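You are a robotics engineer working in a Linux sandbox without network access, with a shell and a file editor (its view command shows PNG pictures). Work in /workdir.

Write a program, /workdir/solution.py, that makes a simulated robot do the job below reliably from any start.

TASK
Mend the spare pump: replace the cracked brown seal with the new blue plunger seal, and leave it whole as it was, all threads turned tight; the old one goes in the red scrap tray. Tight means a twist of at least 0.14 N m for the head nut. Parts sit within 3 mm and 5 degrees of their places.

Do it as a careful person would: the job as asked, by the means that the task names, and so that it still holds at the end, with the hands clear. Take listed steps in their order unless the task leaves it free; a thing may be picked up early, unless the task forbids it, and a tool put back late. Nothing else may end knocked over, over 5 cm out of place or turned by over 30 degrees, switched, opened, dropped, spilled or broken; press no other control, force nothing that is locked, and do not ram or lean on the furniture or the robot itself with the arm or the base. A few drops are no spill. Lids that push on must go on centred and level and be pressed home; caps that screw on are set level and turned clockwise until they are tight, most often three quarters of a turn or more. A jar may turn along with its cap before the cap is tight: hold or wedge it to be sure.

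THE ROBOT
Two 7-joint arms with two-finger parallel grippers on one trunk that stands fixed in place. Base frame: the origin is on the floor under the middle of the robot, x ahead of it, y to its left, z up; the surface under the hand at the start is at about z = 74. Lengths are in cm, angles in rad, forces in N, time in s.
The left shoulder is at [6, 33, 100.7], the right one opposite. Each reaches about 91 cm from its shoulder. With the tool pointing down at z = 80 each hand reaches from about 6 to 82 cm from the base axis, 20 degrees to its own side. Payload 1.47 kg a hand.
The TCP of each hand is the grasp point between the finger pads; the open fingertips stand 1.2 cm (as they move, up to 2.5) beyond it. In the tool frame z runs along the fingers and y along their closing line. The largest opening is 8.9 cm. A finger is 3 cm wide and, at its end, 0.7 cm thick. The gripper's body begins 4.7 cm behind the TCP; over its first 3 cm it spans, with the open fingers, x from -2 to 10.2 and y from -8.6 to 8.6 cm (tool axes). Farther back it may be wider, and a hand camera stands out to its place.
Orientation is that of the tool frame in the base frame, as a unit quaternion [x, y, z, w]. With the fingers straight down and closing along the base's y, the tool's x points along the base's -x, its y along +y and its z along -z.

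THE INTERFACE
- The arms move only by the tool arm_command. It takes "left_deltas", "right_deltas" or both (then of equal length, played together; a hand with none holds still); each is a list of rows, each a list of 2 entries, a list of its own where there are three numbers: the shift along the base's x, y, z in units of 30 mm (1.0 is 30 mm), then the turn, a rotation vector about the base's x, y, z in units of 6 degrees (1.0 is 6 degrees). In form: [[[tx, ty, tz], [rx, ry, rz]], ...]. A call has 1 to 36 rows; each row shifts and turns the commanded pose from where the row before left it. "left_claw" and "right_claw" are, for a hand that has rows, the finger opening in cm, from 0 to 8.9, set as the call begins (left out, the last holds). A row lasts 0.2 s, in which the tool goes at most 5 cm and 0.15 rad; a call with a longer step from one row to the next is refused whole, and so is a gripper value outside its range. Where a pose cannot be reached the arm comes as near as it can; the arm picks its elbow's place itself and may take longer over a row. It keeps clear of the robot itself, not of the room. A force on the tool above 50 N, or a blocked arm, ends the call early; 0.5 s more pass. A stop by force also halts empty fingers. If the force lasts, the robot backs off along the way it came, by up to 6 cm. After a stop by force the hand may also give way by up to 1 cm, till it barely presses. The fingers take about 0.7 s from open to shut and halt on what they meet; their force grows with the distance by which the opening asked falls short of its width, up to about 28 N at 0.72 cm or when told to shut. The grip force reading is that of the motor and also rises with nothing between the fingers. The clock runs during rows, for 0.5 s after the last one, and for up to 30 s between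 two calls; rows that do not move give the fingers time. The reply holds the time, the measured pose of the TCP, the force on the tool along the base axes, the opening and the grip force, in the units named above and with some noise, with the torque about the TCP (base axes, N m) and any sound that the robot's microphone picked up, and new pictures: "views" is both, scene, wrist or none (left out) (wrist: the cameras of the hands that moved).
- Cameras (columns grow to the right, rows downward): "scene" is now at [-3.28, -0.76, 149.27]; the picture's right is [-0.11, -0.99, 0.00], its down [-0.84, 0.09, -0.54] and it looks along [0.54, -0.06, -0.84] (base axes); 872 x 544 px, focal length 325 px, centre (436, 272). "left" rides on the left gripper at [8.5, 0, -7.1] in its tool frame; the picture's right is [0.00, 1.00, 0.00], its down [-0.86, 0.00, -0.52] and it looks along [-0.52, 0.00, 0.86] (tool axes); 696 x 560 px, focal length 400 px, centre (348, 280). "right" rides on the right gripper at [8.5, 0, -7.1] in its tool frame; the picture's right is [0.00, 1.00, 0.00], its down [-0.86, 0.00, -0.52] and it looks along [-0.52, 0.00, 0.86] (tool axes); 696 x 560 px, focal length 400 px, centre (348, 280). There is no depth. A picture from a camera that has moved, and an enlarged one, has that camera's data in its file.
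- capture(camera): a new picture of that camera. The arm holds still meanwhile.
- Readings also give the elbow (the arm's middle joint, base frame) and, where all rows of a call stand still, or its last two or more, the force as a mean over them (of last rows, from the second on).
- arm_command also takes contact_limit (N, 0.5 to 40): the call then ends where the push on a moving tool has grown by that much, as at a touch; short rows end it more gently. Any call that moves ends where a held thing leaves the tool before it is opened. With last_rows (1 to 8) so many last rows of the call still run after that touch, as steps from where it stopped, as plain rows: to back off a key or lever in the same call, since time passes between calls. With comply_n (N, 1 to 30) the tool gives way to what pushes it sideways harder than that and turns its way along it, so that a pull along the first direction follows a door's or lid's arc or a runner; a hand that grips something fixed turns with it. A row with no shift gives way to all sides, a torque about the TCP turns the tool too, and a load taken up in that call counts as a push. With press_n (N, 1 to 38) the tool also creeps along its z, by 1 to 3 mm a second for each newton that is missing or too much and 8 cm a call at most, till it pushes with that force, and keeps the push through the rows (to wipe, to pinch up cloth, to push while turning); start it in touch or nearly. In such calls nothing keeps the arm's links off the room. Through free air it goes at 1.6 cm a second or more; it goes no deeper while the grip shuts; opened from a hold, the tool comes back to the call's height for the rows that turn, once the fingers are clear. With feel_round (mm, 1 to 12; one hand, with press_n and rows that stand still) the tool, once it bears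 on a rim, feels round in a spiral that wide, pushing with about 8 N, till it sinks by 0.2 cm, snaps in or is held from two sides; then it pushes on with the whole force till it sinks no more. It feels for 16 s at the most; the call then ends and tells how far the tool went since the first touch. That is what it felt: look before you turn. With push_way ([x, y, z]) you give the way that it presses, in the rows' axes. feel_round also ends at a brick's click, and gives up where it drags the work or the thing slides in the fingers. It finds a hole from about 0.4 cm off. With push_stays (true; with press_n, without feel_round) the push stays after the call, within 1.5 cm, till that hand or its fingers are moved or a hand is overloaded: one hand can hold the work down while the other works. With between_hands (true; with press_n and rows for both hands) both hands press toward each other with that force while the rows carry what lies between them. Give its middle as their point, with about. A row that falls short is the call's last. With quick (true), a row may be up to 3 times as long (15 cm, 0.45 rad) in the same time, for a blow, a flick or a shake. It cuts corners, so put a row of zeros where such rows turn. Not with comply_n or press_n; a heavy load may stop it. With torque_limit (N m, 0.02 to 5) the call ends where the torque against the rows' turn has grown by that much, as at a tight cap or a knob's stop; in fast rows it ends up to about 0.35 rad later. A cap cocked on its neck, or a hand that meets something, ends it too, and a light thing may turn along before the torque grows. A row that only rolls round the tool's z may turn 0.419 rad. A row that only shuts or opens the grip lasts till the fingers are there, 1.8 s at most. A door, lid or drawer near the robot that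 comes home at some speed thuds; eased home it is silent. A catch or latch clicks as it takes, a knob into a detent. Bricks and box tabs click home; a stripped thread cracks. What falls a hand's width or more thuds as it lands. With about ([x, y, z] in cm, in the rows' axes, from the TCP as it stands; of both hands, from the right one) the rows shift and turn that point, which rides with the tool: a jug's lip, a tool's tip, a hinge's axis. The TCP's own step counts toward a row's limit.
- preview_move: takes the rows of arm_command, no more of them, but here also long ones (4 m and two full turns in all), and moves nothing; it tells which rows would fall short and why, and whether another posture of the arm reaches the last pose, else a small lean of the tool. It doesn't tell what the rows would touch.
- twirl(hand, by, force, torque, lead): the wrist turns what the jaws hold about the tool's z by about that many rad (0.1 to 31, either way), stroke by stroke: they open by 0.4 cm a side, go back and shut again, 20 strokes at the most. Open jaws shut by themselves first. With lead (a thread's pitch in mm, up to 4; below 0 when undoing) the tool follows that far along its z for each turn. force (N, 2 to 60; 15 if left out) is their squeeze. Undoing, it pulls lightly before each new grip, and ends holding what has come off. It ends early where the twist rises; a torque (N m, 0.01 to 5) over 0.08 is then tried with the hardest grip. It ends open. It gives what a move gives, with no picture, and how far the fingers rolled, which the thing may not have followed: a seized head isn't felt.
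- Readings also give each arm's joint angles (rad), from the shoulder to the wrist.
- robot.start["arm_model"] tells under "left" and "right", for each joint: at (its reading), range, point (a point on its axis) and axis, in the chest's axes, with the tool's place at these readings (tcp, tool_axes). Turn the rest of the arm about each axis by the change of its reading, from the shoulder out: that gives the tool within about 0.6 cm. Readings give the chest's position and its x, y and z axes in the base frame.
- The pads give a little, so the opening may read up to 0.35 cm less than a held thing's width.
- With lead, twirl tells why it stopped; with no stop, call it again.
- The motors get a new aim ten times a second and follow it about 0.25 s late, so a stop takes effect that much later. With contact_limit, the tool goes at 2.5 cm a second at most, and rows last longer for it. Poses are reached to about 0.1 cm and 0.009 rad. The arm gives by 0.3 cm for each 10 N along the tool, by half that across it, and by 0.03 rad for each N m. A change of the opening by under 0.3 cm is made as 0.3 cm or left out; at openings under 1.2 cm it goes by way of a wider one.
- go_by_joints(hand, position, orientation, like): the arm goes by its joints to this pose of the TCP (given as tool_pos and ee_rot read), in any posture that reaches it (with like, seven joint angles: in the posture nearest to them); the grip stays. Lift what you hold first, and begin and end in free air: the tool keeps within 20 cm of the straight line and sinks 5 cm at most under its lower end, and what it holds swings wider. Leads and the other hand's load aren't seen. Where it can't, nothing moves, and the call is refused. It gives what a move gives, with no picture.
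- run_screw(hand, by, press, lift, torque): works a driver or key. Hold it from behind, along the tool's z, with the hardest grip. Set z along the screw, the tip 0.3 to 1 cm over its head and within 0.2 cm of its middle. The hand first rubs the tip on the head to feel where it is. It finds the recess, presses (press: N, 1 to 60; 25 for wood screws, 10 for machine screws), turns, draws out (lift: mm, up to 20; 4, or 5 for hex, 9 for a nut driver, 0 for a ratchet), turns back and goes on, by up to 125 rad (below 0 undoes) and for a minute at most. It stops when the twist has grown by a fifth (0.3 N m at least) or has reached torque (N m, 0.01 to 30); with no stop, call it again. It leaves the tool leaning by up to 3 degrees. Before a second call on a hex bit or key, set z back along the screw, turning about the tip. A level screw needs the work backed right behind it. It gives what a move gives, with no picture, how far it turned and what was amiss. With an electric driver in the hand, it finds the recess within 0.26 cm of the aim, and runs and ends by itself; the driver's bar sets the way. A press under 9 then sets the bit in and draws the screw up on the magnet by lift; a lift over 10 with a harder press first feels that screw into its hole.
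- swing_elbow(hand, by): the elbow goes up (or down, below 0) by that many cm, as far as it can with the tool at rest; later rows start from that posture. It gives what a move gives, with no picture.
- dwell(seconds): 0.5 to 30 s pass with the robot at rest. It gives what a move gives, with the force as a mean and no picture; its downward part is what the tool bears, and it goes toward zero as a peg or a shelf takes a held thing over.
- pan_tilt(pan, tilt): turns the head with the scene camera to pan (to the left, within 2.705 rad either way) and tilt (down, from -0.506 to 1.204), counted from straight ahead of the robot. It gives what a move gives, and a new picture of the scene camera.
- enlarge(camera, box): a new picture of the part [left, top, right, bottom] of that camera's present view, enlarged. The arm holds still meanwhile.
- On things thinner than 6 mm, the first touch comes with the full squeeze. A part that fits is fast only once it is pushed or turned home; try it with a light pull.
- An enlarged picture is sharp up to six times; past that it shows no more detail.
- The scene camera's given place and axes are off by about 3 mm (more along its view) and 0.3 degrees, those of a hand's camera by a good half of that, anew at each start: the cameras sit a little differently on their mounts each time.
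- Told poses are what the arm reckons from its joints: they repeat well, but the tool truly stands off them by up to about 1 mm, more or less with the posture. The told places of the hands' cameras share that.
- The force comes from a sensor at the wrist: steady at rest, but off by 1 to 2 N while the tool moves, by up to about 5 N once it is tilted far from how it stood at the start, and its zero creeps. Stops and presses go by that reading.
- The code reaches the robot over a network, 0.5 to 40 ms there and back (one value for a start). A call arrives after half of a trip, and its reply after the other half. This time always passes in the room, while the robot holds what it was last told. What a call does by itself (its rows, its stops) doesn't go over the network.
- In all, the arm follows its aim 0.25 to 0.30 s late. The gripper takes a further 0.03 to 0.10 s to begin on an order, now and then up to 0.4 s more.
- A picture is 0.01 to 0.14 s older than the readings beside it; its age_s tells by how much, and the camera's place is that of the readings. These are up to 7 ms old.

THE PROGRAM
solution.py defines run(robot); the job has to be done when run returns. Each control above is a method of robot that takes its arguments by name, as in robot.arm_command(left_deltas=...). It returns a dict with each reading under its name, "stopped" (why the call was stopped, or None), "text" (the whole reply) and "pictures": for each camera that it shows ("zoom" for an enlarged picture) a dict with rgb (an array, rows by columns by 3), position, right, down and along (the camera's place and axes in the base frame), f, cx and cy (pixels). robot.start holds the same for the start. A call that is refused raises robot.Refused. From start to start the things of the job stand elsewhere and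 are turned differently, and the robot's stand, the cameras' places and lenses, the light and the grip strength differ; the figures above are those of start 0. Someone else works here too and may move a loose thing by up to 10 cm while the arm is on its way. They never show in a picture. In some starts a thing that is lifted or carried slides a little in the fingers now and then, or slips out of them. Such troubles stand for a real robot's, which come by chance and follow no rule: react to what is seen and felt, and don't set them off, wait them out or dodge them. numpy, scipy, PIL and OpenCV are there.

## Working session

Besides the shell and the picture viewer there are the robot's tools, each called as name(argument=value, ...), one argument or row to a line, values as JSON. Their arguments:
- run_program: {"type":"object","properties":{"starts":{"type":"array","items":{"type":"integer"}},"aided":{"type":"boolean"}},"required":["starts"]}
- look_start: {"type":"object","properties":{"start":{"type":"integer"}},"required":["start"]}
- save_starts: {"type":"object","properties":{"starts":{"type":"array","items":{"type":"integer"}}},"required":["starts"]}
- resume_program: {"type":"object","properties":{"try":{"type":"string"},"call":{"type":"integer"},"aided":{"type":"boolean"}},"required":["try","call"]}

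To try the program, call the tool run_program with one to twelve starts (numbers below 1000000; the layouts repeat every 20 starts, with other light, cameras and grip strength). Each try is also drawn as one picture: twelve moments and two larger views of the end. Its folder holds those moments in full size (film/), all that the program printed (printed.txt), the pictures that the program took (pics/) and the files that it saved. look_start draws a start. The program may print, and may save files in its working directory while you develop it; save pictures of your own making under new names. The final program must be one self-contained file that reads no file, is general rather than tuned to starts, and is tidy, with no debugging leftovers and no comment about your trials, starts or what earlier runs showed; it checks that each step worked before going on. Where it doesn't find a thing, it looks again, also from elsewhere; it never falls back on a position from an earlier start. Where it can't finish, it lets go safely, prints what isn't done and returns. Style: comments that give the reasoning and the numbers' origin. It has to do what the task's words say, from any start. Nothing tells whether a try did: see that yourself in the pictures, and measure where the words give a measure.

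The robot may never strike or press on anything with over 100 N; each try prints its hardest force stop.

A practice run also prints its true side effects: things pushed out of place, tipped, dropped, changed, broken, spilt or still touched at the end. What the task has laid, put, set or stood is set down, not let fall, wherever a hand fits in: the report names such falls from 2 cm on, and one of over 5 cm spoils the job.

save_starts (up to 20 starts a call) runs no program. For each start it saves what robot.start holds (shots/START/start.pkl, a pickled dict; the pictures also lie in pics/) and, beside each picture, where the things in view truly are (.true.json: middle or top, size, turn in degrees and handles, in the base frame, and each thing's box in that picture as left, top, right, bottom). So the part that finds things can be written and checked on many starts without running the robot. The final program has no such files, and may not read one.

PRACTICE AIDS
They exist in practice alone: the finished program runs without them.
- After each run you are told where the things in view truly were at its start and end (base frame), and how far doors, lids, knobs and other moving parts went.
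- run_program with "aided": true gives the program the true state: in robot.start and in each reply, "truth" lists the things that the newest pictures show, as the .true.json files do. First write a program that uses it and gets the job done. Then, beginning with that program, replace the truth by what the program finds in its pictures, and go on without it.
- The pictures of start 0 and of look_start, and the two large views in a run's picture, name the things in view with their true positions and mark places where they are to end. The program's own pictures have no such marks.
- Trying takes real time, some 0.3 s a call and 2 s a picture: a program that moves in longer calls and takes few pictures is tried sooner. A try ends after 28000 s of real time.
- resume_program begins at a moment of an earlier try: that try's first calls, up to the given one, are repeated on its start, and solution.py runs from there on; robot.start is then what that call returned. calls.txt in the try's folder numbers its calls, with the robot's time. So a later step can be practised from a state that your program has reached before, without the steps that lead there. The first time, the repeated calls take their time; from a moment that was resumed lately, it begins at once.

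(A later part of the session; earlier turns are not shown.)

```bash
cd /workdir; cat src/p4_hand.py src/p5_bench.py
```

```text
# --------------------------------------------------------------------------------- the hands

STILL = [[0, 0, 0], [0, 0, 0]]
WIDE = 8.9


def fingertips(opening):
    """How far the fingertips stand beyond the TCP; felt out against the table."""
    return np.interp(opening, (0, 1.3, 2.2, 3.2, 4.2, 6, WIDE), (2.43, 2.52, 2.52, 2.47, 2.39, 2.11, 1.21))


def finger_boxes(opening):
    """Each finger's tip and the link behind it, as opposite corners in the tool's frame."""
    tip, inner = fingertips(opening), opening / 2
    return [((-width, side * inner, tip - near), (width, side * (inner + thick), tip - far))
            for side in (1, -1) for width, thick, near, far in ((1.75, 0.75, 0, 2), (2, 2.8, 2, 4.2))]


def hand_points(opening):
    """Points all over the hand: fingers, knuckles, camera and wrist."""
    span = min(opening / 2 + 4.8, 8.6)
    boxes = finger_boxes(opening) + [((-2.1, -span, -8), (2.1, span, fingertips(opening) - 4.2)),
                                     ((2, -2.3, -12), (10.2, 2.3, -4.7))]
    return np.concatenate([box_points(*box) for box in boxes] + [ring(5.5, z) for z in range(-26, -7, 2)])


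class Hand:
    """One arm with its gripper and camera.

    Rows add to the commanded pose, which no reading shows, and each landing scatters about it by
    0.3 mm. So `aim` and `angles` keep that pose by adding up the rows, and only lean on the readings.
    """

    def __init__(self, robot, side):
        self.robot, self.side, self.sign = robot, side, 1 if side == 'left' else -1
        self.shoulder = np.array([6, 33 * self.sign, 100.7])
        self.home = np.array([25.0, 45 * self.sign, 110]), np.array([180.0 - 120 * self.sign, 0, 0])
        self.readings = dict(robot.start)
        self.aim, self.angles = self.tool.at, angles_of(self.tool.R, self._wrist_yaw())
        self.load = self.hold = None  # the held thing, and its pose in the tool's frame
        self.sight = None  # a view with the camera's pose in the tool's frame

    def _read(self, name):
        return np.array(self.readings[f'{self.side}_{name}'], float)

    @property
    def tool(self):
        return Pose(self._read('tool_pos'), Rotation.from_quat(self._read('ee_rot')).as_matrix())

    @property
    def held(self):
        return self.tool.carrying(self.hold)

    @property
    def force(self):
        return self._read('contact_force')

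    @property
    def opening(self):
        return float(self._read('opening'))

    def twist_about(self, tip):
        """The torque about the vertical through a point of the tool (N m)."""
        return (self._read('wrist_torque') - np.cross(self.tool.R @ tip / 100, self.force))[2]

    def facing(self, at):
        """The yaw that has the last joint in mid-range at a place; it turns 180 either way from there."""
        return 180 + heading(at - self.shoulder)

    def _wrist_yaw(self):
        return self.facing(self.tool.at) + self.sign * math.degrees(self._read('joint angles')[6])

    def _wrist(self, at, angles):
        """The wrist joint, from the shoulder. This length and those in `slack` are the arm model's."""
        return at - 24.7 * attitude(angles)[:, 2] - self.shoulder

    def slack(self, at, angles=ORIGIN):
        """How much farther the arm could stretch."""
        wrist = self._wrist(at, angles)
        return 64.8 - math.hypot(norm(wrist[:2]) - 7.6, wrist[2])

    def cramped(self, at, angles):
        """Whether the wrist would come so near the shoulder or the chest that the arm folds up."""
        wrist = self._wrist(at, angles)
        return norm(wrist[:2]) < 24 or wrist[0] < 15

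    def reaches(self, *places):
        return all(self.slack(at) > 0.7 for at in places)

    def _call(self, control, **arguments):
        try:
            reply = getattr(self.robot, control)(**arguments)
        except self.robot.Refused as refusal:
            raise Trouble(f'the {self.side} arm refused a move ({refusal})') from refusal
        self.readings.update(reply)
        return reply['stopped'] or ''

    def _reckon(self):
        """Take over a reading that is off by more than a landing's scatter, else a sixth of it."""
        miss, askew = self.tool.at - self.aim, angles_of(self.tool.R, self.angles[0]) - self.angles
        self.aim = self.aim + np.where(abs(miss) > 0.12, miss, miss / 6)
        self.angles = self.angles + np.where(abs(askew) > 0.8, askew, askew / 6)
        return norm(miss), norm(askew)

    def unwind(self):
        """Go home in the arm's plainest posture: elbow up, every joint far from its ends."""
        at, angles = self.home
        # On that way the tool may swing wide and sink 5 cm, so it starts from well over the leaflet.
        rows = [[[0, 0, 1], [0, 0, 0]]] * round((at[2] - self.tool.at[2]) / 3)
        if rows:
            self._call('arm_command', **{self.side + '_deltas': rows})
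            self._reckon()
        inward = (180 - self.facing(at)) * self.sign
        like = np.radians([inward, 0, 0, 115, 0, 75, self.sign * (angles[0] - self.facing(at))])
        self._call('go_by_joints', hand=self.side, position=at.tolist(), like=like.tolist(),
                   orientation=Rotation.from_matrix(attitude(angles)).as_quat().tolist())
        self.aim, self.angles = at, angles
        self._reckon()

    def raise_elbow(self):
        self._call('swing_elbow', hand=self.side, by=40)

    def _falls_short(self, rows):
        return 'fall short' in self.robot.preview_move(**{self.side + '_deltas': rows})['text']

    def follow(self, points, angles, pace=3.0, touch=None, tip=ORIGIN):
        """Lead the tool's point `tip` along a path, `pace` cm a row. True if it met `touch` N on the way."""
        track = np.vstack([np.append(self.aim + attitude(self.angles) @ tip, self.angles), np.hstack([points, angles])])
        shift, swing = (norm(np.diff(part, axis=0), axis=1) for part in (track[:, :3], track[:, 3:]))
        # A row may turn 8.6 degrees at most.
        effort = np.cumsum([0, *np.maximum((shift + np.radians(swing) * norm(tip)) / pace, swing / 7.5) + 1e-6])
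        marks = np.linspace(0, effort[-1], math.ceil(effort[-1]) + 1)
        track = np.column_stack([np.interp(marks, effort, column) for column in track.T])
        poses = [Pose(row[:3] - attitude(row[3:]) @ tip, attitude(row[3:])) for row in track]
        rows = [[((b.at - a.at) / 3).tolist(), (Rotation.from_matrix(b.R @ a.R.T).as_rotvec(degrees=True) / 6).tolist()]
                for a, b in zip(poses, poses[1:])]
        for first in range(0, len(rows), 34):
            part = rows[first:first + 34]
            # An arm that falls short leaves its line without a stop, so ask first.
            if (shift.sum() > 1.5 or swing.sum() > 4) and self._falls_short(part):
                self.raise_elbow()
                if self._falls_short(part):
                    raise Stuck(f'the {self.side} hand cannot get there')
            options = {'contact_limit': touch} if touch else {}
            stopped = self._call('arm_command', **{self.side + '_deltas': part + [STILL] * (0 if touch else 2)}, **options)
            last = first + len(part)
            if stopped:
                last = min(range(first, last + 1), key=lambda k: norm(poses[k].at - self.tool.at) + norm(poses[k].R - self.tool.R))
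            self.aim, self.angles = poses[last].at, track[last, 3:]
            miss, askew = self._reckon()
            if self.load and 'left the tool' in stopped:
                raise Dropped(f'{self.load.name} slipped out of the fingers')
            if stopped and touch:
                return True
            if stopped:
                raise Trouble(f'the {self.side} hand was held up: {stopped}')
            if miss > 0.8 or askew > 4:
                raise Stuck(f'the {self.side} hand fell short')
        return False

    def go(self, at, angles=None, **options):
        return self.follow([at], [self.angles if angles is None else angles], **options)

    def shift(self, step, **options):
        return self.go(self.aim + step, **options)

    def swivel(self, angle, tip):
        """Turn about the vertical through a point of the tool."""
        self.go(self.aim + attitude(self.angles) @ tip, self.angles + [angle, 0, 0], tip=tip)

    def claw(self, opening):
        self._call('arm_command', **{self.side + '_deltas': [STILL], self.side + '_claw': float(opening)})

    def rest(self):
        self._call('dwell', seconds=0.5)

    def twirl(self, **options):
        """Spin a nut with the fingers; returns why it stopped."""
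        stopped = self._call('twirl', hand=self.side, force=20, **options)
        self.angles = np.array([angles_of(self.tool.R, self._wrist_yaw())[0], *self.angles[1:]])
        self._reckon()
        return stopped

    def calibrate(self):
        """Find how the camera sits on its mount, from where it sees the wide-open fingers.

        Its told place is off by 2 mm or so, more than the parts' fits allow. Needs bare table below.
        """
        self.rest()
        picture = self.robot.capture(camera=self.side)['pictures'][self.side]
        view, tool = View(picture), self.tool
        eye, axes = view.camera.at, view.camera.R
        guesses = [Pose(tool.at + depth * axes[:, 2], tool.R) for depth in np.arange(-0.6, 0.61, 0.15)]
        seen = fit(view, FINGER_SHAPE, scan(view, FINGER_SHAPE, guesses, 0.6, axes), (0.5, 0.5, 0.5, 0.17, 0.17, 0.17), axes, eye)
        self.sight = View(picture, cast_of(picture), seen.relative(view.camera))
        return seen.match > 0.4

    def look(self, points=None):
        """A view from the hand's camera, with empty fingers blanked out; enlarged on `points`, if given."""
        self.rest()
        tool = self.tool
        if points is None:
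            picture = self.robot.capture(camera=self.side)['pictures'][self.side]
        else:
            picture = self.robot.enlarge(camera=self.side, box=box_around(self.sight, tool.local(points)))['pictures']['zoom']
        view = View(picture, self.sight.white, tool.carrying(self.sight.camera))
        if self.load is None:
            for box in finger_boxes(self.opening):
                view.hide(tool.place(box_points(*box, spacing=9)))
        return view


def box_around(view, points):
    """A part of the picture, of its own shape, that holds the points; a third of its width at least."""
    size, pixels = np.array(view.rgb.shape[1::-1]), view.project(points)
    half = size / 2 * np.clip(((np.ptp(pixels, axis=0) + 60) / size).max(), 1 / 3, 1)
    middle = np.clip((pixels.min(0) + pixels.max(0)) / 2, half, size - half)
    return np.concatenate([middle - half, middle + half]).round().astype(int).tolist()


# ------------------------------------------------------------- finding, taking and setting down

HOVER = 6.5      # over a grip; the fingertips then clear every loose thing, wherever it has been moved
LEAN_BACK = -65  # any farther, and the gripper's body would meet the table


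class Bench:
    """The things on the table, and the handling that is the same for all of them."""

    def __init__(self, robot):
        self.robot, self.hands = robot, [Hand(robot, 'left'), Hand(robot, 'right')]
        self.stack, self.nuts = new_stack(), [new_nut(), new_nut()]
        self.pump, self.tray, self.leaflet = new_pump(self.stack), new_tray(), new_leaflet()
        self.wrench, self.stand = new_wrench(), new_stand()
        self.old_seal = new_seal('the brown seal', is_brown)
        self.new_seal = new_seal('the blue seal', is_blue)
        # The new seal is soft: 2 mm under its width holds it with some 2 N and leaves it nearly round.
        self.new_seal.squeeze, self.new_seal.held_shape = 1.95, seal_shape((1.03, 0.91, 1))
        # 7 mm under the case's width gives the full grip, yet cannot close on the narrower head alone.
        self.stack.squeeze = 3.5
        self.things = [self.pump, self.stack, *self.nuts, self.old_seal, self.new_seal,
                       self.tray, self.wrench, self.stand, self.leaflet]
        self.white = None
        self.snags = []  # TCP poses at which the fingers met something unforeseen

    def room(self, without=None):
        left_out = [without] + [hand.load for hand in self.hands]
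        return Room([thing for thing in self.things if thing not in left_out])

    def hand_for(self, *places):
        """The left hand if it reaches them all, as the pump's open end is on its side; else the right."""
        for hand in self.hands:
            if hand.reaches(*places):
                return hand
        raise Trouble('neither hand reaches')

    # ----- getting about

    def headroom(self, hand, at, angles, body):
        """The point, raised till hand and load pass over all that is within 2 cm of them."""
        points = body @ attitude(angles).T + at
        # A load goes low, where a slip does least harm; but a small one over the tray's rim.
        least = TABLE + (1.5 if hand.load is self.stack else 3.2)
        return at + UP * max(0, (np.maximum(self.room().floor(points, 2) + 1.5, least) - points[:, 2]).max())

    def route(self, hand, at):
        """41 points on the way to a place. A load goes round by the front rather than along over the
        pump, where a fallen part would be hard to get back."""
        pump, corners = self.pump.pose, [hand.aim, at]
        if hand.load and hand.load is not self.stack:
            ends = pump.local(corners)
            over = np.mean(Room([self.pump]).floor(np.linspace(*corners, 41)) > TABLE) * norm((at - hand.aim)[:2])
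            if over > 15 and ends[:, 1].max() < 6.5:
                corners[1:1] = pump.place([[x, min(y, -13), z] for x, y, z in ends])
        marks = np.cumsum([0, *norm(np.diff(corners, axis=0)[:, :2], axis=1) + 1e-3])
        return np.column_stack([np.interp(np.linspace(0, marks[-1], 41), marks, column) for column in np.transpose(corners)])

    def travel(self, hand, at, angles, opening=None, stay_clear=False):
        """Go to a pose over whatever is in the way, with the other hand at home."""
        for other in self.hands:
            if other is not hand:
                self.retire(other)
        if opening is not None and abs(hand.opening - opening) > 0.3:
            hand.claw(opening)
        try:
            self.glide(hand, at, angles)
        except Stuck:  # the posture drifts from move to move, till a joint is at its end
            hand.unwind()
            self.glide(hand, at, angles)
        if hand.aim[2] > at[2] + 0.13 and not stay_clear:
            hand.go(at, pace=2)

    def glide(self, hand, at, angles):
        body = hand_points(hand.opening)
        path, turns = self.route(hand, at), np.linspace(hand.angles, angles, 41)
        if hand.load:
            body = np.vstack([body, hand.hold.place(hand.load.corners)])
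            path[1:-1, 2] = TABLE
        heights = np.array([self.headroom(hand, *station, body)[2] for station in zip(path, turns)])
        # One hump at most, with slopes, so that the lagging arm doesn't cut its corners by much.
< truncated lines 301-303 >
...d else 1.5) * abs(way - way[:, None])).max(1)
        if path[0, 2] > hand.aim[2] + 0.3:
            hand.go(path[0])
        hand.follow(path, turns)

    def retire(self, hand):
        if norm(hand.aim - hand.home[0]) > 1:
            self.travel(hand, *hand.home)

    # ----- finding

    def scene(self, pan=0.0):
        picture = self.robot.pan_tilt(pan=pan, tilt=0.95)['pictures']['scene']
        if self.white is None:
            self.white = cast_of(picture)
        return View(picture, self.white)

    def survey(self):
        """Find everything before anything is taken apart, and check the hands' cameras."""
        for hand in self.hands:
            hand.unwind()
        ahead, pump = np.array([50, 0, TABLE]), self.pump
        for pan in (0.0, 0.35, -0.35):
            view = self.scene(pan)
            pump.pose = pump.pose or search(view, pump, self.room(), ahead, 50)
            if pump.pose is None:
                continue
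            self.stack.pose = pump.pose.carrying(Pose(UP * DECK))
            behind = [pump.pose.carrying(Pose([x, 22, 0], turn(yaw))) for x in (-9, 9) for yaw in range(-30, 31, 3)]
            self.leaflet.pose = self.leaflet.pose or scan(view, self.leaflet.shape, behind, 14)
            for thing in (self.wrench, self.tray, self.new_seal):
                thing.pose = thing.pose or search(view, thing, self.room(), ahead, 50)
            if self.wrench.pose and self.tray.pose:
                break
        else:
            raise Trouble('the pump, the wrench and the tray are not all in sight')
        self.stand.pose = self.wrench.pose
        for hand, beyond in zip(self.hands[::-1], (40, -20)):
            self.calibrate(hand, beyond)
        if self.new_seal.pose is None:
            self.hunt(self.new_seal)
        self.new_seal.lost = False

    def calibrate(self, hand, beyond):
        """Over the bare table beyond the pump's end, looking outward; if need be, turned a little."""
        for aside in (0, 35, -35):
            angles = np.array([180 - (90 + aside) * hand.sign, 0, 0])
            self.travel(hand, self.pump.pose.place([beyond, -8, 14]), angles, WIDE, stay_clear=True)
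            if hand.calibrate():
                return
        raise Trouble(f'the {hand.side} camera does not show its fingers')

    def see(self, view, thing, within=0):
        """Whether a view shows the thing where it was, or `within` so far of there; notes its pose if so."""
        near = thing.pose.place(thing.skin.mean(0)) if thing.pose else self.pump.pose.at
        pose = None
        if thing in self.nuts:
            for twin in self.nuts:
                if twin is not thing and not twin.lost:
                    view.hide(twin.pose.place(twin.corners))
        if thing.pose:
            foot = np.append(near[:2], self.room(thing).floor(near)[0] if thing.small else TABLE)
            pose = settle(view, thing, thing.postures(foot), 1.3)
        if within and pose is None:
            pose = search(view, thing, self.room(thing), near, within)
        if pose is None:
            return False
        if thing is self.stack and abs(wrap(pose.yaw - thing.pose.yaw)) > 90:
            pose.R = turn(180) @ pose.R  # its ends look alike, but are to go back as they were
        thing.pose = pose
        return True

    def peer(self, spot, height=20, yaw=None):
        """A hand's view of a spot on the table from above, or from as near there as it gets."""
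        at = np.append(spot[:2], TABLE + height)
        hand = max(self.hands, key=lambda h: (h.load is not None, min(h.slack(at), 1), -norm(h.aim - at)))
        while hand.slack(at + UP * 4) < 1:
            at[:2] += (hand.shoulder - at)[:2] / norm((hand.shoulder - at)[:2])
        aside = 0 if yaw is None else np.clip(wrap(yaw - hand.facing(at)), -145, 145)
        with contextlib.suppress(Stuck):
            self.travel(hand, at, np.array([hand.facing(at) + aside, 0, 0]), None if hand.load else WIDE, stay_clear=True)
        return hand.look()

    def confirm(self, thing):
        """Whether it shows the same from a side where nothing hides it, looking into its bore."""
        room, first = self.room(thing), thing.middle
        x, y, _ = self.pump.pose.local(first)
        if not (-50 < x < 58 and -28 < y < 25):  # the table's edges
            return False
        for _ in range(2):
            axis = thing.pose.R[:, 2]
            way = max(ring(1, 0, sides=12), key=lambda way: abs(way @ axis) + 0.1 * abs(way[1])
                      - 2 * room.hides(first - UP * 0.5, first - 14 * way + UP * 21))
            if not self.see(self.peer(first - 6 * way, 14, heading(way)), thing) or norm(thing.middle - first) > 1.5:
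                break
            if abs(axis @ thing.pose.R[:, 2]) > 0.9:
                return True
        return False

    def views_about(self, centre):
        """Ever farther views in search of something that was last at `centre`."""
        yield self.peer(centre)
        for hand in self.hands:
            if hand.load is None:
                self.retire(hand)
        whole = self.scene()
        box = box_around(whole, centre + 15 * ring(1, 0, sides=8))
        yield View(self.robot.enlarge(camera='scene', box=box)['pictures']['zoom'], self.white)
        yield whole
        # The pump hides the strip behind it from the head.
        behind = self.pump.pose.place([[x, 6, 0] for x in (0, 18, -18, 36)])
        for spot in [*sorted(behind, key=lambda spot: norm(spot - centre)), *(centre + ring(13, 0, sides=4))]:
            yield self.peer(spot)

    def hunt(self, thing):
        last, centre = thing.pose, thing.middle if thing.pose else self.pump.pose.at
        for view in self.views_about(np.append(centre[:2], TABLE)):
            for _ in range(3):
                if not self.see(view, thing, 60):
                    break
                view.hide(thing.pose.place(thing.corners))
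                if not thing.small or self.confirm(thing):
                    thing.lost = False
                    return
                thing.pose = last
        raise Trouble(f'{thing.name} is nowhere to be seen')

    # ----- taking

    def best_grip(self, thing, hands):
        """The hand, the grip, and the TCP and angles for it that have the most room; None if none has any."""
        room, level = self.room(thing), thing.pose.place(thing.corners)[:, 2].min()
        options = []
        for hand, grip in itertools.product(hands, thing.grips()):
            facing = hand.facing(grip.point)
            yaw = facing + wrap(grip.yaw - facing)
            if abs(yaw - facing) < 145:
                turning = abs(yaw - hand.angles[0]) / 600 + abs(yaw - facing) / 900
                options.append((grip.cost + turning + hands.index(hand), hand, grip, np.array([yaw, grip.lean, 0])))
        best, merit = None, -math.inf
        for cost, hand, grip, angles in sorted(options, key=lambda option: option[0]):
            if 1.5 - cost < merit:
                break
            R, tip = attitude(angles), fingertips(grip.width)
            # The lowest corner of the pads goes 7.5 mm under the point, but stays 2.3 mm off the floor.
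            rise = grip.point[2] - max(level + 0.23, grip.point[2] - 0.75)
            depth = (rise - (1.5 - grip.edge * np.sign(grip.lean)) * abs(R[2, 0])) / -R[2, 2]
            at = grip.point - R @ [grip.edge, 0, tip - depth]
            if depth < (0.15 if thing.lying else 0.6 - thing.size[2] / 2) or hand.slack(at + UP * HOVER, angles) < 0.7:
                continue
            gap = room.gap(hand_points(grip.width + 1.8) @ R.T + at, level)
            cost += 2 * sum(norm(snag.at - at) < 1 and abs(snag.R[:, 1] @ R[:, 1]) > 0.97 for snag in self.snags)
            if gap > 0.15 and min(gap, 1.5) - cost > merit:
                best, merit = (hand, grip, at, angles), min(gap, 1.5) - cost
        return best

    def grasp(self, hand, thing, at, angles, grip=None):
        """Come straight down from above the thing, and shut on it."""
        hand.go(np.append(at[:2], hand.aim[2]), angles)
        if hand.go(at, pace=0.5, touch=5) and hand.aim[2] > at[2] + 0.3:
            self.snags.append(Pose(at, attitude(angles)))
            raise Trouble(f'the fingers met something on the way to {thing.name}')
        self.shut_on(hand, thing, *(grip[:2] if grip else (thing.middle, thing.size[1])))

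    def shut_on(self, hand, thing, point, width):
        hand.claw(thing.squeeze)
        if not -thing.give < hand.opening - width < 0.35:
            hand.claw(width + 1.8)
            raise Trouble(f'the fingers did not shut on {thing.name}')
        hold, point = hand.tool.relative(thing.pose), thing.pose.local(point)
        if not thing.small:  # the pads have turned its flat sides to lie against them
            side = hold.R[:, abs(hold.R[1]).argmax()]
            hold.R = Rotation.from_rotvec(np.cross(side * np.sign(side[1]), [0, 1, 0])).as_matrix() @ hold.R
        hold.at[1] -= hold.place(point)[1]  # and the jaws have centred it
        hand.load, hand.hold = thing, hold

    def lift(self, hand, height, limit=20):
        """Raise the load straight up. A light grip reads the same with nothing in it, so that is looked at."""
        thing = hand.load
        if hand.shift(UP * height, pace=0.5, touch=limit):
            raise Trouble(f'{thing.name} has caught on something')
        if thing is self.new_seal and not thing.has_colour(hand.look(), hand.held):
            raise Dropped(f'{thing.name} is not in the fingers')

    def pick(self, thing, hands):
        """Take a loose thing from wherever it now lies; returns the hand that has it."""
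        for _ in range(6):
            if thing.lost:
                self.hunt(thing)
            plan = self.best_grip(thing, hands)
            if plan is None:
                thing.lost = True
                raise Trouble(f'there is no room to take {thing.name}')
            hand, grip, at, angles = plan
            self.travel(hand, at + UP * HOVER, angles, grip.width + 1.8, stay_clear=True)
            view = hand.look()
            thing.lost = not self.see(view, thing)
            if thing.lost:
                continue
            if norm(self.tray.middle - thing.middle) < 15:  # it may have been moved, too
                self.see(view, self.tray)
            taker, grip, at, angles = self.best_grip(thing, hands) or [None] * 4
            if taker is hand and norm((at - hand.aim)[:2]) < 1.3 and norm(angles - hand.angles) < 35:
                if abs(hand.opening - grip.width - 1.8) > 0.3:
                    hand.claw(grip.width + 1.8)
                self.grasp(hand, thing, at, angles, grip)
                self.lift(hand, 1.5)
                return hand, grip
        raise Trouble(f'{thing.name} could not be taken')

    def take(self, thing, *places):
        """Take a thing upright and squarely, in a hand that reaches the places.

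        Where the first grip cannot be such a one, the thing is set down in the open and taken again.
        """
        able = [hand for hand in self.hands if hand.reaches(*places)]
        for _ in range(4):
            hand, grip = self.pick(thing, able + [hand for hand in self.hands if hand not in able])
            if hand in able and grip.cost == 0 and not thing.lying:
                return hand
            self.park(hand, hand if hand in able else self.hand_for(*places))
        raise Trouble(f'{thing.name} could not be taken squarely')

    # ----- setting down

    def resting_place(self, hand, spot, angles):
        """The TCP at which the load touches down on a spot."""
        held = Pose(ORIGIN, attitude(angles)).carrying(hand.hold)
        return spot - np.append(held.place(hand.load.centre)[:2], held.place(hand.load.corners)[:, 2].min())

    def set_down(self, hand, spot, angles):
        thing, at = hand.load, self.resting_place(hand, spot, angles)
        self.travel(hand, at + UP * 1.8, angles)
        hand.go(at - UP * 0.6, pace=0.15, touch=6 if thing is self.stack else 3)
        self.release(hand, hand.held)
        hand.shift(-HOVER * attitude(angles)[:, 2])

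    def release(self, hand, pose):
        thing, hand.load = hand.load, None
        thing.pose, thing.lost = pose, False
        hand.claw(max(hand.opening, thing.size[1] * thing.small) + 1.6)

    def can_stand_up(self, hand):
        """Whether leaning the hand back as far as it goes near the table would leave the load upright."""
        leant = Pose(ORIGIN, attitude([0, LEAN_BACK, 0]))
        held = leant.carrying(hand.hold)
        fingers, foot = leant.place(hand_points(hand.opening))[:, 2].min(), held.place(hand.load.corners)[:, 2].min()
        return hand.load.would_stand(held) and fingers > foot - 0.3

    def open_spots(self, thing, near):
        """Places on the table with room about them, nearest first. Its front edge is 28 cm from the pump."""
        room, pump = self.room(), self.pump.pose
        spots = np.array([[x, y, 0] for x in range(-36, 49, 3) for y in range(-21, 1, 3)])
        if thing is not self.stack:  # the strip off the pump's open end is kept for that
            spots = spots[(spots[:, 1] < -7) | (spots[:, 0] > 0)]
        spots = [spot for spot in pump.place(spots) if room.gap(spot[None], TABLE) > 5.5]
        if thing is self.wrench:  # the leaning hand that takes it again needs this much beside anything tall
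            spots = [spot for spot in spots if room.gap(spot[None], TABLE + 5) > 14]
        return sorted(spots, key=lambda spot: norm((spot - near)[:2]) + 0.5 * pump.local(spot)[0] * (thing is self.stack))

    def park(self, hand, taker=None):
        """Set the load down on the nearest open spot in the taker's reach; upright, if the grip allows."""
        thing, room, stand_up = hand.load, self.room(), self.can_stand_up(hand)
        body = np.vstack([hand_points(hand.opening + 1.8), hand.hold.place(thing.corners)])
        for spot in self.open_spots(thing, hand.aim):
            if not (taker or hand).reaches(spot + UP * 10):
                continue
            facing = hand.facing(spot)
            handy = facing if stand_up else np.clip(hand.angles[0], facing - 90, facing + 90)
            if hand.held.tilt > 45 and not stand_up:  # across the arm, where the better grip is easy
                handy = facing + wrap(hand.angles[0] - heading(hand.held.R[:, 2]) + 90, 180)
            for yaw in handy + np.array([0, 20, -20, 40, -40, 60, -60]):
                angles = np.array([yaw, LEAN_BACK if stand_up else hand.angles[1], 0])
                at = self.resting_place(hand, spot, angles)
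                R = attitude(angles)
                handles = hand.slack(at + UP * HOVER, angles) > 1 and not hand.cramped(at - HOVER * R[:, 2], angles)
                if handles and room.gap(body @ R.T + at, TABLE) > 2.5:
                    return self.set_down(hand, spot, angles)
        raise Trouble(f'there is no room to set {thing.name} down')
```

```bash
cd /workdir; cat src/p1_geometry.py src/p2_vision.py
```

```text
"""Mend the spare pump: swap the cracked brown plunger seal for the new blue one.

The fingers spin the two head nuts off, lift head and seal case away in one piece, change the
seal, and put all back; the tee wrench then pulls the nuts tight. Things are found by fitting
models of their outlines to the pictures, and each is looked at again just before it is taken
and, in the fingers, just before it is fitted. Lengths are in cm, angles in degrees, forces in N.
"""
import collections
import contextlib
import itertools
import math

import cv2
import numpy as np
from numpy.linalg import norm
from scipy.spatial import ConvexHull
from scipy.spatial.transform import Rotation

TABLE = 74.0
ORIGIN, UP = np.zeros(3), np.array([0.0, 0.0, 1.0])


class Trouble(Exception):
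    """A step went wrong."""


class Dropped(Trouble):
    """The held thing has left the fingers."""


class Stuck(Trouble):
    """An arm cannot make a move from the posture that it is in."""


# ---------------------------------------------------------------------------------- geometry

def wrap(angle, period=360.0):
    return (angle + period / 2) % period - period / 2


def heading(way):
    return math.degrees(math.atan2(way[1], way[0]))


def turn(yaw=0.0, pitch=0.0, roll=0.0):
    return Rotation.from_euler('ZYX', [yaw, pitch, roll], degrees=True).as_matrix()


def attitude(angles):
    """Tool axes for (yaw, lean, roll).

    All zero is fingers down with the camera toward the robot. The lean is about the closing line;
    a positive one brings the camera under the hand.
    """
    return turn(angles[0], -angles[1], angles[2]) * [-1, 1, -1]


def angles_of(R, near):
    """The reverse of `attitude`, with the yaw within half a turn of `near`."""
    yaw, pitch, roll = Rotation.from_matrix(R * [-1, 1, -1]).as_euler('ZYX', degrees=True)
    return np.array([near + wrap(yaw - near), -pitch, roll])


class Pose:
    """A place and axes. `match` tells how well it fitted, if it comes from a picture."""

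    def __init__(self, at, R=np.eye(3), match=0.0):
        self.at, self.R, self.match = np.array(at, float), R, match

    @property
    def yaw(self):
        return heading(self.R[:, 0])

    @property
    def tilt(self):
        return math.degrees(math.acos(min(1.0, abs(self.R[2, 2]))))

    def place(self, points):
        return np.asarray(points, float) @ self.R.T + self.at

    def local(self, points):
        return (np.asarray(points, float) - self.at) @ self.R

    def carrying(self, inner):
        """Where a pose given in this one's frame is."""
        return Pose(self.place(inner.at), self.R @ inner.R, inner.match)

    def pitched(self, angle, pivot):
        """Turned about its own y axis, through a point given in its own frame."""
        return self.carrying(Pose(pivot, turn(0, angle))).carrying(Pose(-pivot))

    def relative(self, outer):
        """A pose, given in this one's frame."""
        return Pose(self.local(outer.at), self.R.T @ outer.R, outer.match)


def ring(radius, z, at=(0, 0), sides=32):
    """Corners of a level regular polygon; a hexagon has its flats toward x."""
    a = np.radians(30 + np.arange(sides) * 360 / sides)
    return np.column_stack([at[0] + radius * np.cos(a), at[1] + radius * np.sin(a), np.full(sides, z)])


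def oblong(length, width, corner, z, at=(0, 0)):
    """Outline of a level rectangle with rounded corners."""
    a = np.radians([quarter * 90 + k * 22.5 for quarter in range(4) for k in range(5)])
    signs = np.repeat([[1, 1], [-1, 1], [-1, -1], [1, -1]], 5, 0)
    flat = signs * [length / 2 - corner, width / 2 - corner] + corner * np.column_stack([np.cos(a), np.sin(a)])
    return np.column_stack([flat + at, np.full(20, z)])


class Solid:
    """The convex hull of some outlines. It shows its silhouette, and those `rims` that face the eye."""

    def __init__(self, *outlines, rims=()):
        self.corners, self.rims = np.concatenate(outlines), rims
        self.faces = np.unique(ConvexHull(self.corners).equations.round(6), axis=0)

    def segments(self, eye):
        rays = self.corners - eye
        sight = rays.mean(0)
        flat = rays @ np.linalg.svd(sight[None])[2][1:].T / np.maximum(rays @ sight, 1e-3)[:, None]
        middle = self.corners[:, 2].mean()
        loops = [self.corners[ConvexHull(flat).vertices]]
        loops += [rim for rim in self.rims if (eye[2] - rim[0, 2]) * (rim[0, 2] - middle) > 0]
        return np.concatenate([np.stack([loop, np.roll(loop, -1, 0)], 1) for loop in loops])

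    def blocks(self, points, eye):
        """Whether the sight line from each point to the eye passes through the solid."""
        outside = points @ self.faces[:, :3].T + self.faces[:, 3]
        rate = (eye - points) @ self.faces[:, :3].T
        cross = -outside / np.where(abs(rate) < 1e-9, 1e-9, rate)
        return np.where(rate > -1e-9, cross, 1).min(1) - np.where(rate > -1e-9, 0, cross).max(1).clip(0) > 1e-3


def prism(outline, foot, top, holes=()):
    """An upright solid on an outline, with the outlines of the holes through it."""
    low, high = ([loop + [0, 0, z] for loop in (outline, *holes)] for z in (foot, top))
    return Solid(low[0], high[0], rims=low + high)


def edge_points(shape, eye, spacing):
    """Points on the edges of a shape (a list of solids) that the eye sees, and the edges' directions."""
    points, ways = [], []
    for part in shape:
        segments = part.segments(eye)
        span = segments[:, 1] - segments[:, 0]
        length = norm(span, axis=1)
        ends = np.cumsum(length)
        along = np.arange(spacing / 2, ends[-1], spacing)
        k = np.searchsorted(ends, along)
        way = span[k] / length[k, None]
        point = segments[k, 1] - way * (ends[k] - along)[:, None]
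        seen = np.ones(len(point), bool)
        for other in shape:
            if other is not part:
                seen &= ~other.blocks(point, eye)
        points.append(point[seen])
        ways.append(way[seen])
    return np.concatenate(points), np.concatenate(ways)


# ------------------------------------------------------------------------------------ vision

class View:
    """A picture with its camera's pose (axes right, down, along) and that camera's colour for grey."""

    def __init__(self, picture, white=1.0, camera=None):
        self.rgb, self.white = np.asarray(picture['rgb'], np.float32), white
        told = np.array([picture['right'], picture['down'], picture['along']], float).T
        self.camera = camera or Pose(picture['position'], told)
        # The told centre counts from the first pixel's corner, OpenCV from its middle.
        self.f, self.centre = picture['f'], np.array([picture['cx'], picture['cy']]) - 0.5
        self.smooth = cv2.GaussianBlur(self.rgb, (0, 0), 0.7)
        self.clear = np.ones(self.rgb.shape[:2], np.uint8)
        # Products of the colour slopes, relative to the brightness so that dark and light count alike.
        blurred = cv2.GaussianBlur(self.rgb, (0, 0), 1.2)
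        level = norm(blurred, axis=2, keepdims=True) + 40
        gx, gy = (cv2.Sobel(blurred, cv2.CV_32F, k, 1 - k, scale=0.125) / level for k in (1, 0))
        self.slopes = np.dstack([(gx * gx).sum(2), (gx * gy).sum(2), (gy * gy).sum(2)])

    def project(self, points):
        local = self.camera.local(points)
        return self.centre + self.f * local[..., :2] / np.maximum(local[..., 2:], 0.1)

    def on_level(self, pixel, z):
        ray = self.camera.R @ np.append((pixel - self.centre) / self.f, 1)
        return self.camera.at + ray * (z - self.camera.at[2]) / min(ray[2], -1e-3)

    def pixel_size(self, point):
        return max(self.camera.local(point)[2], 1.0) / self.f

    def shows(self, points):
        return sample(self.clear, self.project(points)) > 0

    def hide(self, corners):
        cv2.fillConvexPoly(self.clear, cv2.convexHull(self.project(corners).round().astype(np.int32)), 0)

    def shares(self, rgb):
        """Red, green and blue as shares of their sum, without the camera's cast."""
        rgb = rgb / self.white + 4  # the 4 keeps the grain in black parts from looking coloured
        return np.moveaxis(rgb / rgb.sum(-1, keepdims=True), -1, 0)

    def outline(self, shape, pose):
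        """A shape's visible edge points, some 3 px apart: in space, in the picture, and their normals."""
        spacing = 2 * self.pixel_size(pose.at)
        points, ways = edge_points(shape, pose.local(self.camera.at), spacing)
        points, ways = pose.place(points), ways @ pose.R.T
        pixels = self.project(points)
        tangent = (self.project(points + 0.01 * spacing * ways) - pixels) * 100
        length = norm(tangent, axis=1) + 1e-9
        # An edge that runs toward the camera counts only for as much as it shows.
        keep = (np.diff(np.cumsum(length) // 3, prepend=0) > 0) & self.shows(points)
        return points[keep], pixels[keep], (tangent[:, ::-1] * [1, -1] / length[:, None])[keep]


def sample(image, pixels):
    """The image at these places; zero outside it."""
    if pixels.size == 0:
        return np.zeros(pixels.shape[:-1] + image.shape[2:])
    grid = np.asarray(pixels, np.float32).reshape(-1, pixels.shape[-2], 2)
    return cv2.remap(image, grid, None, cv2.INTER_LINEAR).reshape(pixels.shape[:-1] + image.shape[2:])


def cast_of(picture):
    """The colour of the grey table, which fills most of the picture's middle."""
    rgb = np.asarray(picture['rgb'], float)
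    rows, columns = rgb.shape[:2]
    middle = rgb[rows // 5:rows * 3 // 5, columns // 4:columns * 3 // 4].reshape(-1, 3)
    white = np.median(middle[middle.sum(1) >= np.median(middle.sum(1))], axis=0)
    return white / white.mean()


def scan(view, shape, poses, radius, axes=np.eye(3)):
    """The best of the poses, each tried at all shifts within `radius` along the first two `axes`.

    Its `match` is near 1 where the picture has edges all along the outline, near 0 by chance.
    """
    best = Pose(poses[0].at, poses[0].R)
    for pose in poses:
        points, _, normals = view.outline(shape, pose)
        if len(points) < 12:
            continue
        keep = slice(None, None, 1 + len(points) // 150)
        points, (nx, ny) = points[keep], normals[keep].T
        pitch = 1.5 * np.median(view.camera.local(points)[:, 2]) / view.f
        line = np.arange(-int(radius / pitch), int(radius / pitch) + 1) * pitch
        shifts = np.stack(np.meshgrid(line, line), -1).reshape(-1, 2) @ axes.T[:2]
        xx, xy, yy = np.moveaxis(sample(view.slopes, view.project(points + shifts[:, None])), -1, 0)
        across = np.sqrt((xx * nx * nx + 2 * xy * nx * ny + yy * ny * ny).clip(0))
        along = np.sqrt((xx + yy - across ** 2).clip(0))
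        score = ((across - along) / (across + along + 0.02)).mean(1)
        if score.max() > best.match:
            best = Pose(pose.at + shifts[score.argmax()], pose.R, score.max())
    return best


def nearest_edges(view, pixels, normals, reach):
    """For each point, how far along its normal the best edge lies (px), and its contrast (0: none)."""
    steps = np.arange(-reach - 1.5, reach + 1.6, 0.5)
    line = pixels[:, None] + steps[:, None] * normals[:, None]
    tangent = normals[:, None, ::-1] * [1, -1]
    colours = sum(sample(view.smooth, line + k * tangent) for k in (-1, 0, 1)) / 3
    slope = norm(colours[:, 4:] - colours[:, :-4], axis=-1)
    contrast = (slope / (norm(colours[:, 4:] + colours[:, :-4], axis=-1) / 2 + 40))[:, 1:-1]
    before, peak, after = slope[:, :-2], slope[:, 1:-1], slope[:, 2:]
    offsets = steps[3:-3] + 0.25 * (before - after) / np.minimum(before - 2 * peak + after, -1e-6)
    merit = np.sqrt(contrast) * np.exp(-0.5 * (steps[3:-3] / (0.7 * reach)) ** 2)
    merit *= (peak >= before) & (peak > after) & (contrast > 0.035)
    best = np.arange(len(pixels)), merit.argmax(1)
    return offsets[best], contrast[best] * (merit[best] > 0)


def fit(view, shape, pose, play, axes=np.eye(3), pivot=None):
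    """Slide a shape onto the edges near it, by robust least squares.

    `play` is how far it may plausibly shift along and turn about the three `axes`. The result's
    `match` is the share of its edge points that have an edge within a pixel.
    """
    pose, moved = Pose(pose.at, pose.R), np.zeros(6)
    scale = np.concatenate([play[:3], np.radians(play[3:])])
    for reach in (6, 4, 3, 2, 2, 1.5, 1.5):
        points, pixels, normals = view.outline(shape, pose)
        if len(points) < 12:
            return Pose(pose.at, pose.R)
        centre = pose.at if pivot is None else pivot
        gaps, contrast = nearest_edges(view, pixels, normals, reach)
        motions = list(axes.T) + [np.cross(axis, points - centre) for axis in axes.T]
        rates = np.array([((view.project(points + 1e-4 * m) - pixels) * normals).sum(1) / 1e-4 for m in motions])
        rates, gaps, step = rates.T * scale, gaps * (contrast > 0), np.zeros(6)
        for _ in range(4):
            weight = 4 * np.minimum(1, contrast / 0.2) / (1 + ((gaps - rates @ step) / (0.25 * reach)) ** 2) ** 2
            step = np.linalg.solve((rates.T * weight) @ rates + np.eye(6), (rates.T * weight) @ gaps - moved)
        moved += step
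        swing = Rotation.from_rotvec(axes @ (step * scale)[3:]).as_matrix()
        pose = Pose(centre + swing @ (pose.at - centre) + axes @ (step * scale)[:3], swing @ pose.R,
                    np.mean((contrast > 0) & (abs(gaps - rates @ step) < 1)))
    return pose


def patches(view, colour):
    """Middle and size (px) of each patch of a colour."""
    mask = (colour(*view.shares(view.smooth)) & (view.clear > 0)).astype(np.uint8)
    _, _, boxes, middles = cv2.connectedComponentsWithStats(cv2.morphologyEx(mask, cv2.MORPH_CLOSE, np.ones((3, 3))))
    return [(middle, max(box[2:4])) for box, middle in zip(boxes[1:], middles[1:]) if box[4] > 5]


def specks(view, size):
    """Places where edges of all directions crowd within `size` px, as they do on a small part."""
    xx, xy, yy = np.moveaxis(cv2.GaussianBlur(view.slopes, (0, 0), size / 3), -1, 0)
    weaker = ((xx + yy) / 2 - np.hypot((xx - yy) / 2, xy)) * view.clear
    peaks = (weaker >= cv2.dilate(weaker, np.ones((int(size) | 1,) * 2))) & (weaker * size > 1e-3)
    return [(np.array([column, row], float), size) for row, column in np.argwhere(peaks)]



def clutter(view, outline, middle, radius):
    """The share of two circles round a part that has edges half as strong as those on its outline."""
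    around = view.project(middle) + np.vstack([ring(k * radius, 0, sides=72)[:, :2] for k in (1, 1.25)]) / view.pixel_size(middle)
    own, others = (sample(view.slopes, pixels)[:, [0, 2]].sum(1) for pixels in (outline, around))
    return np.mean(others > np.median(own) / 4)
```

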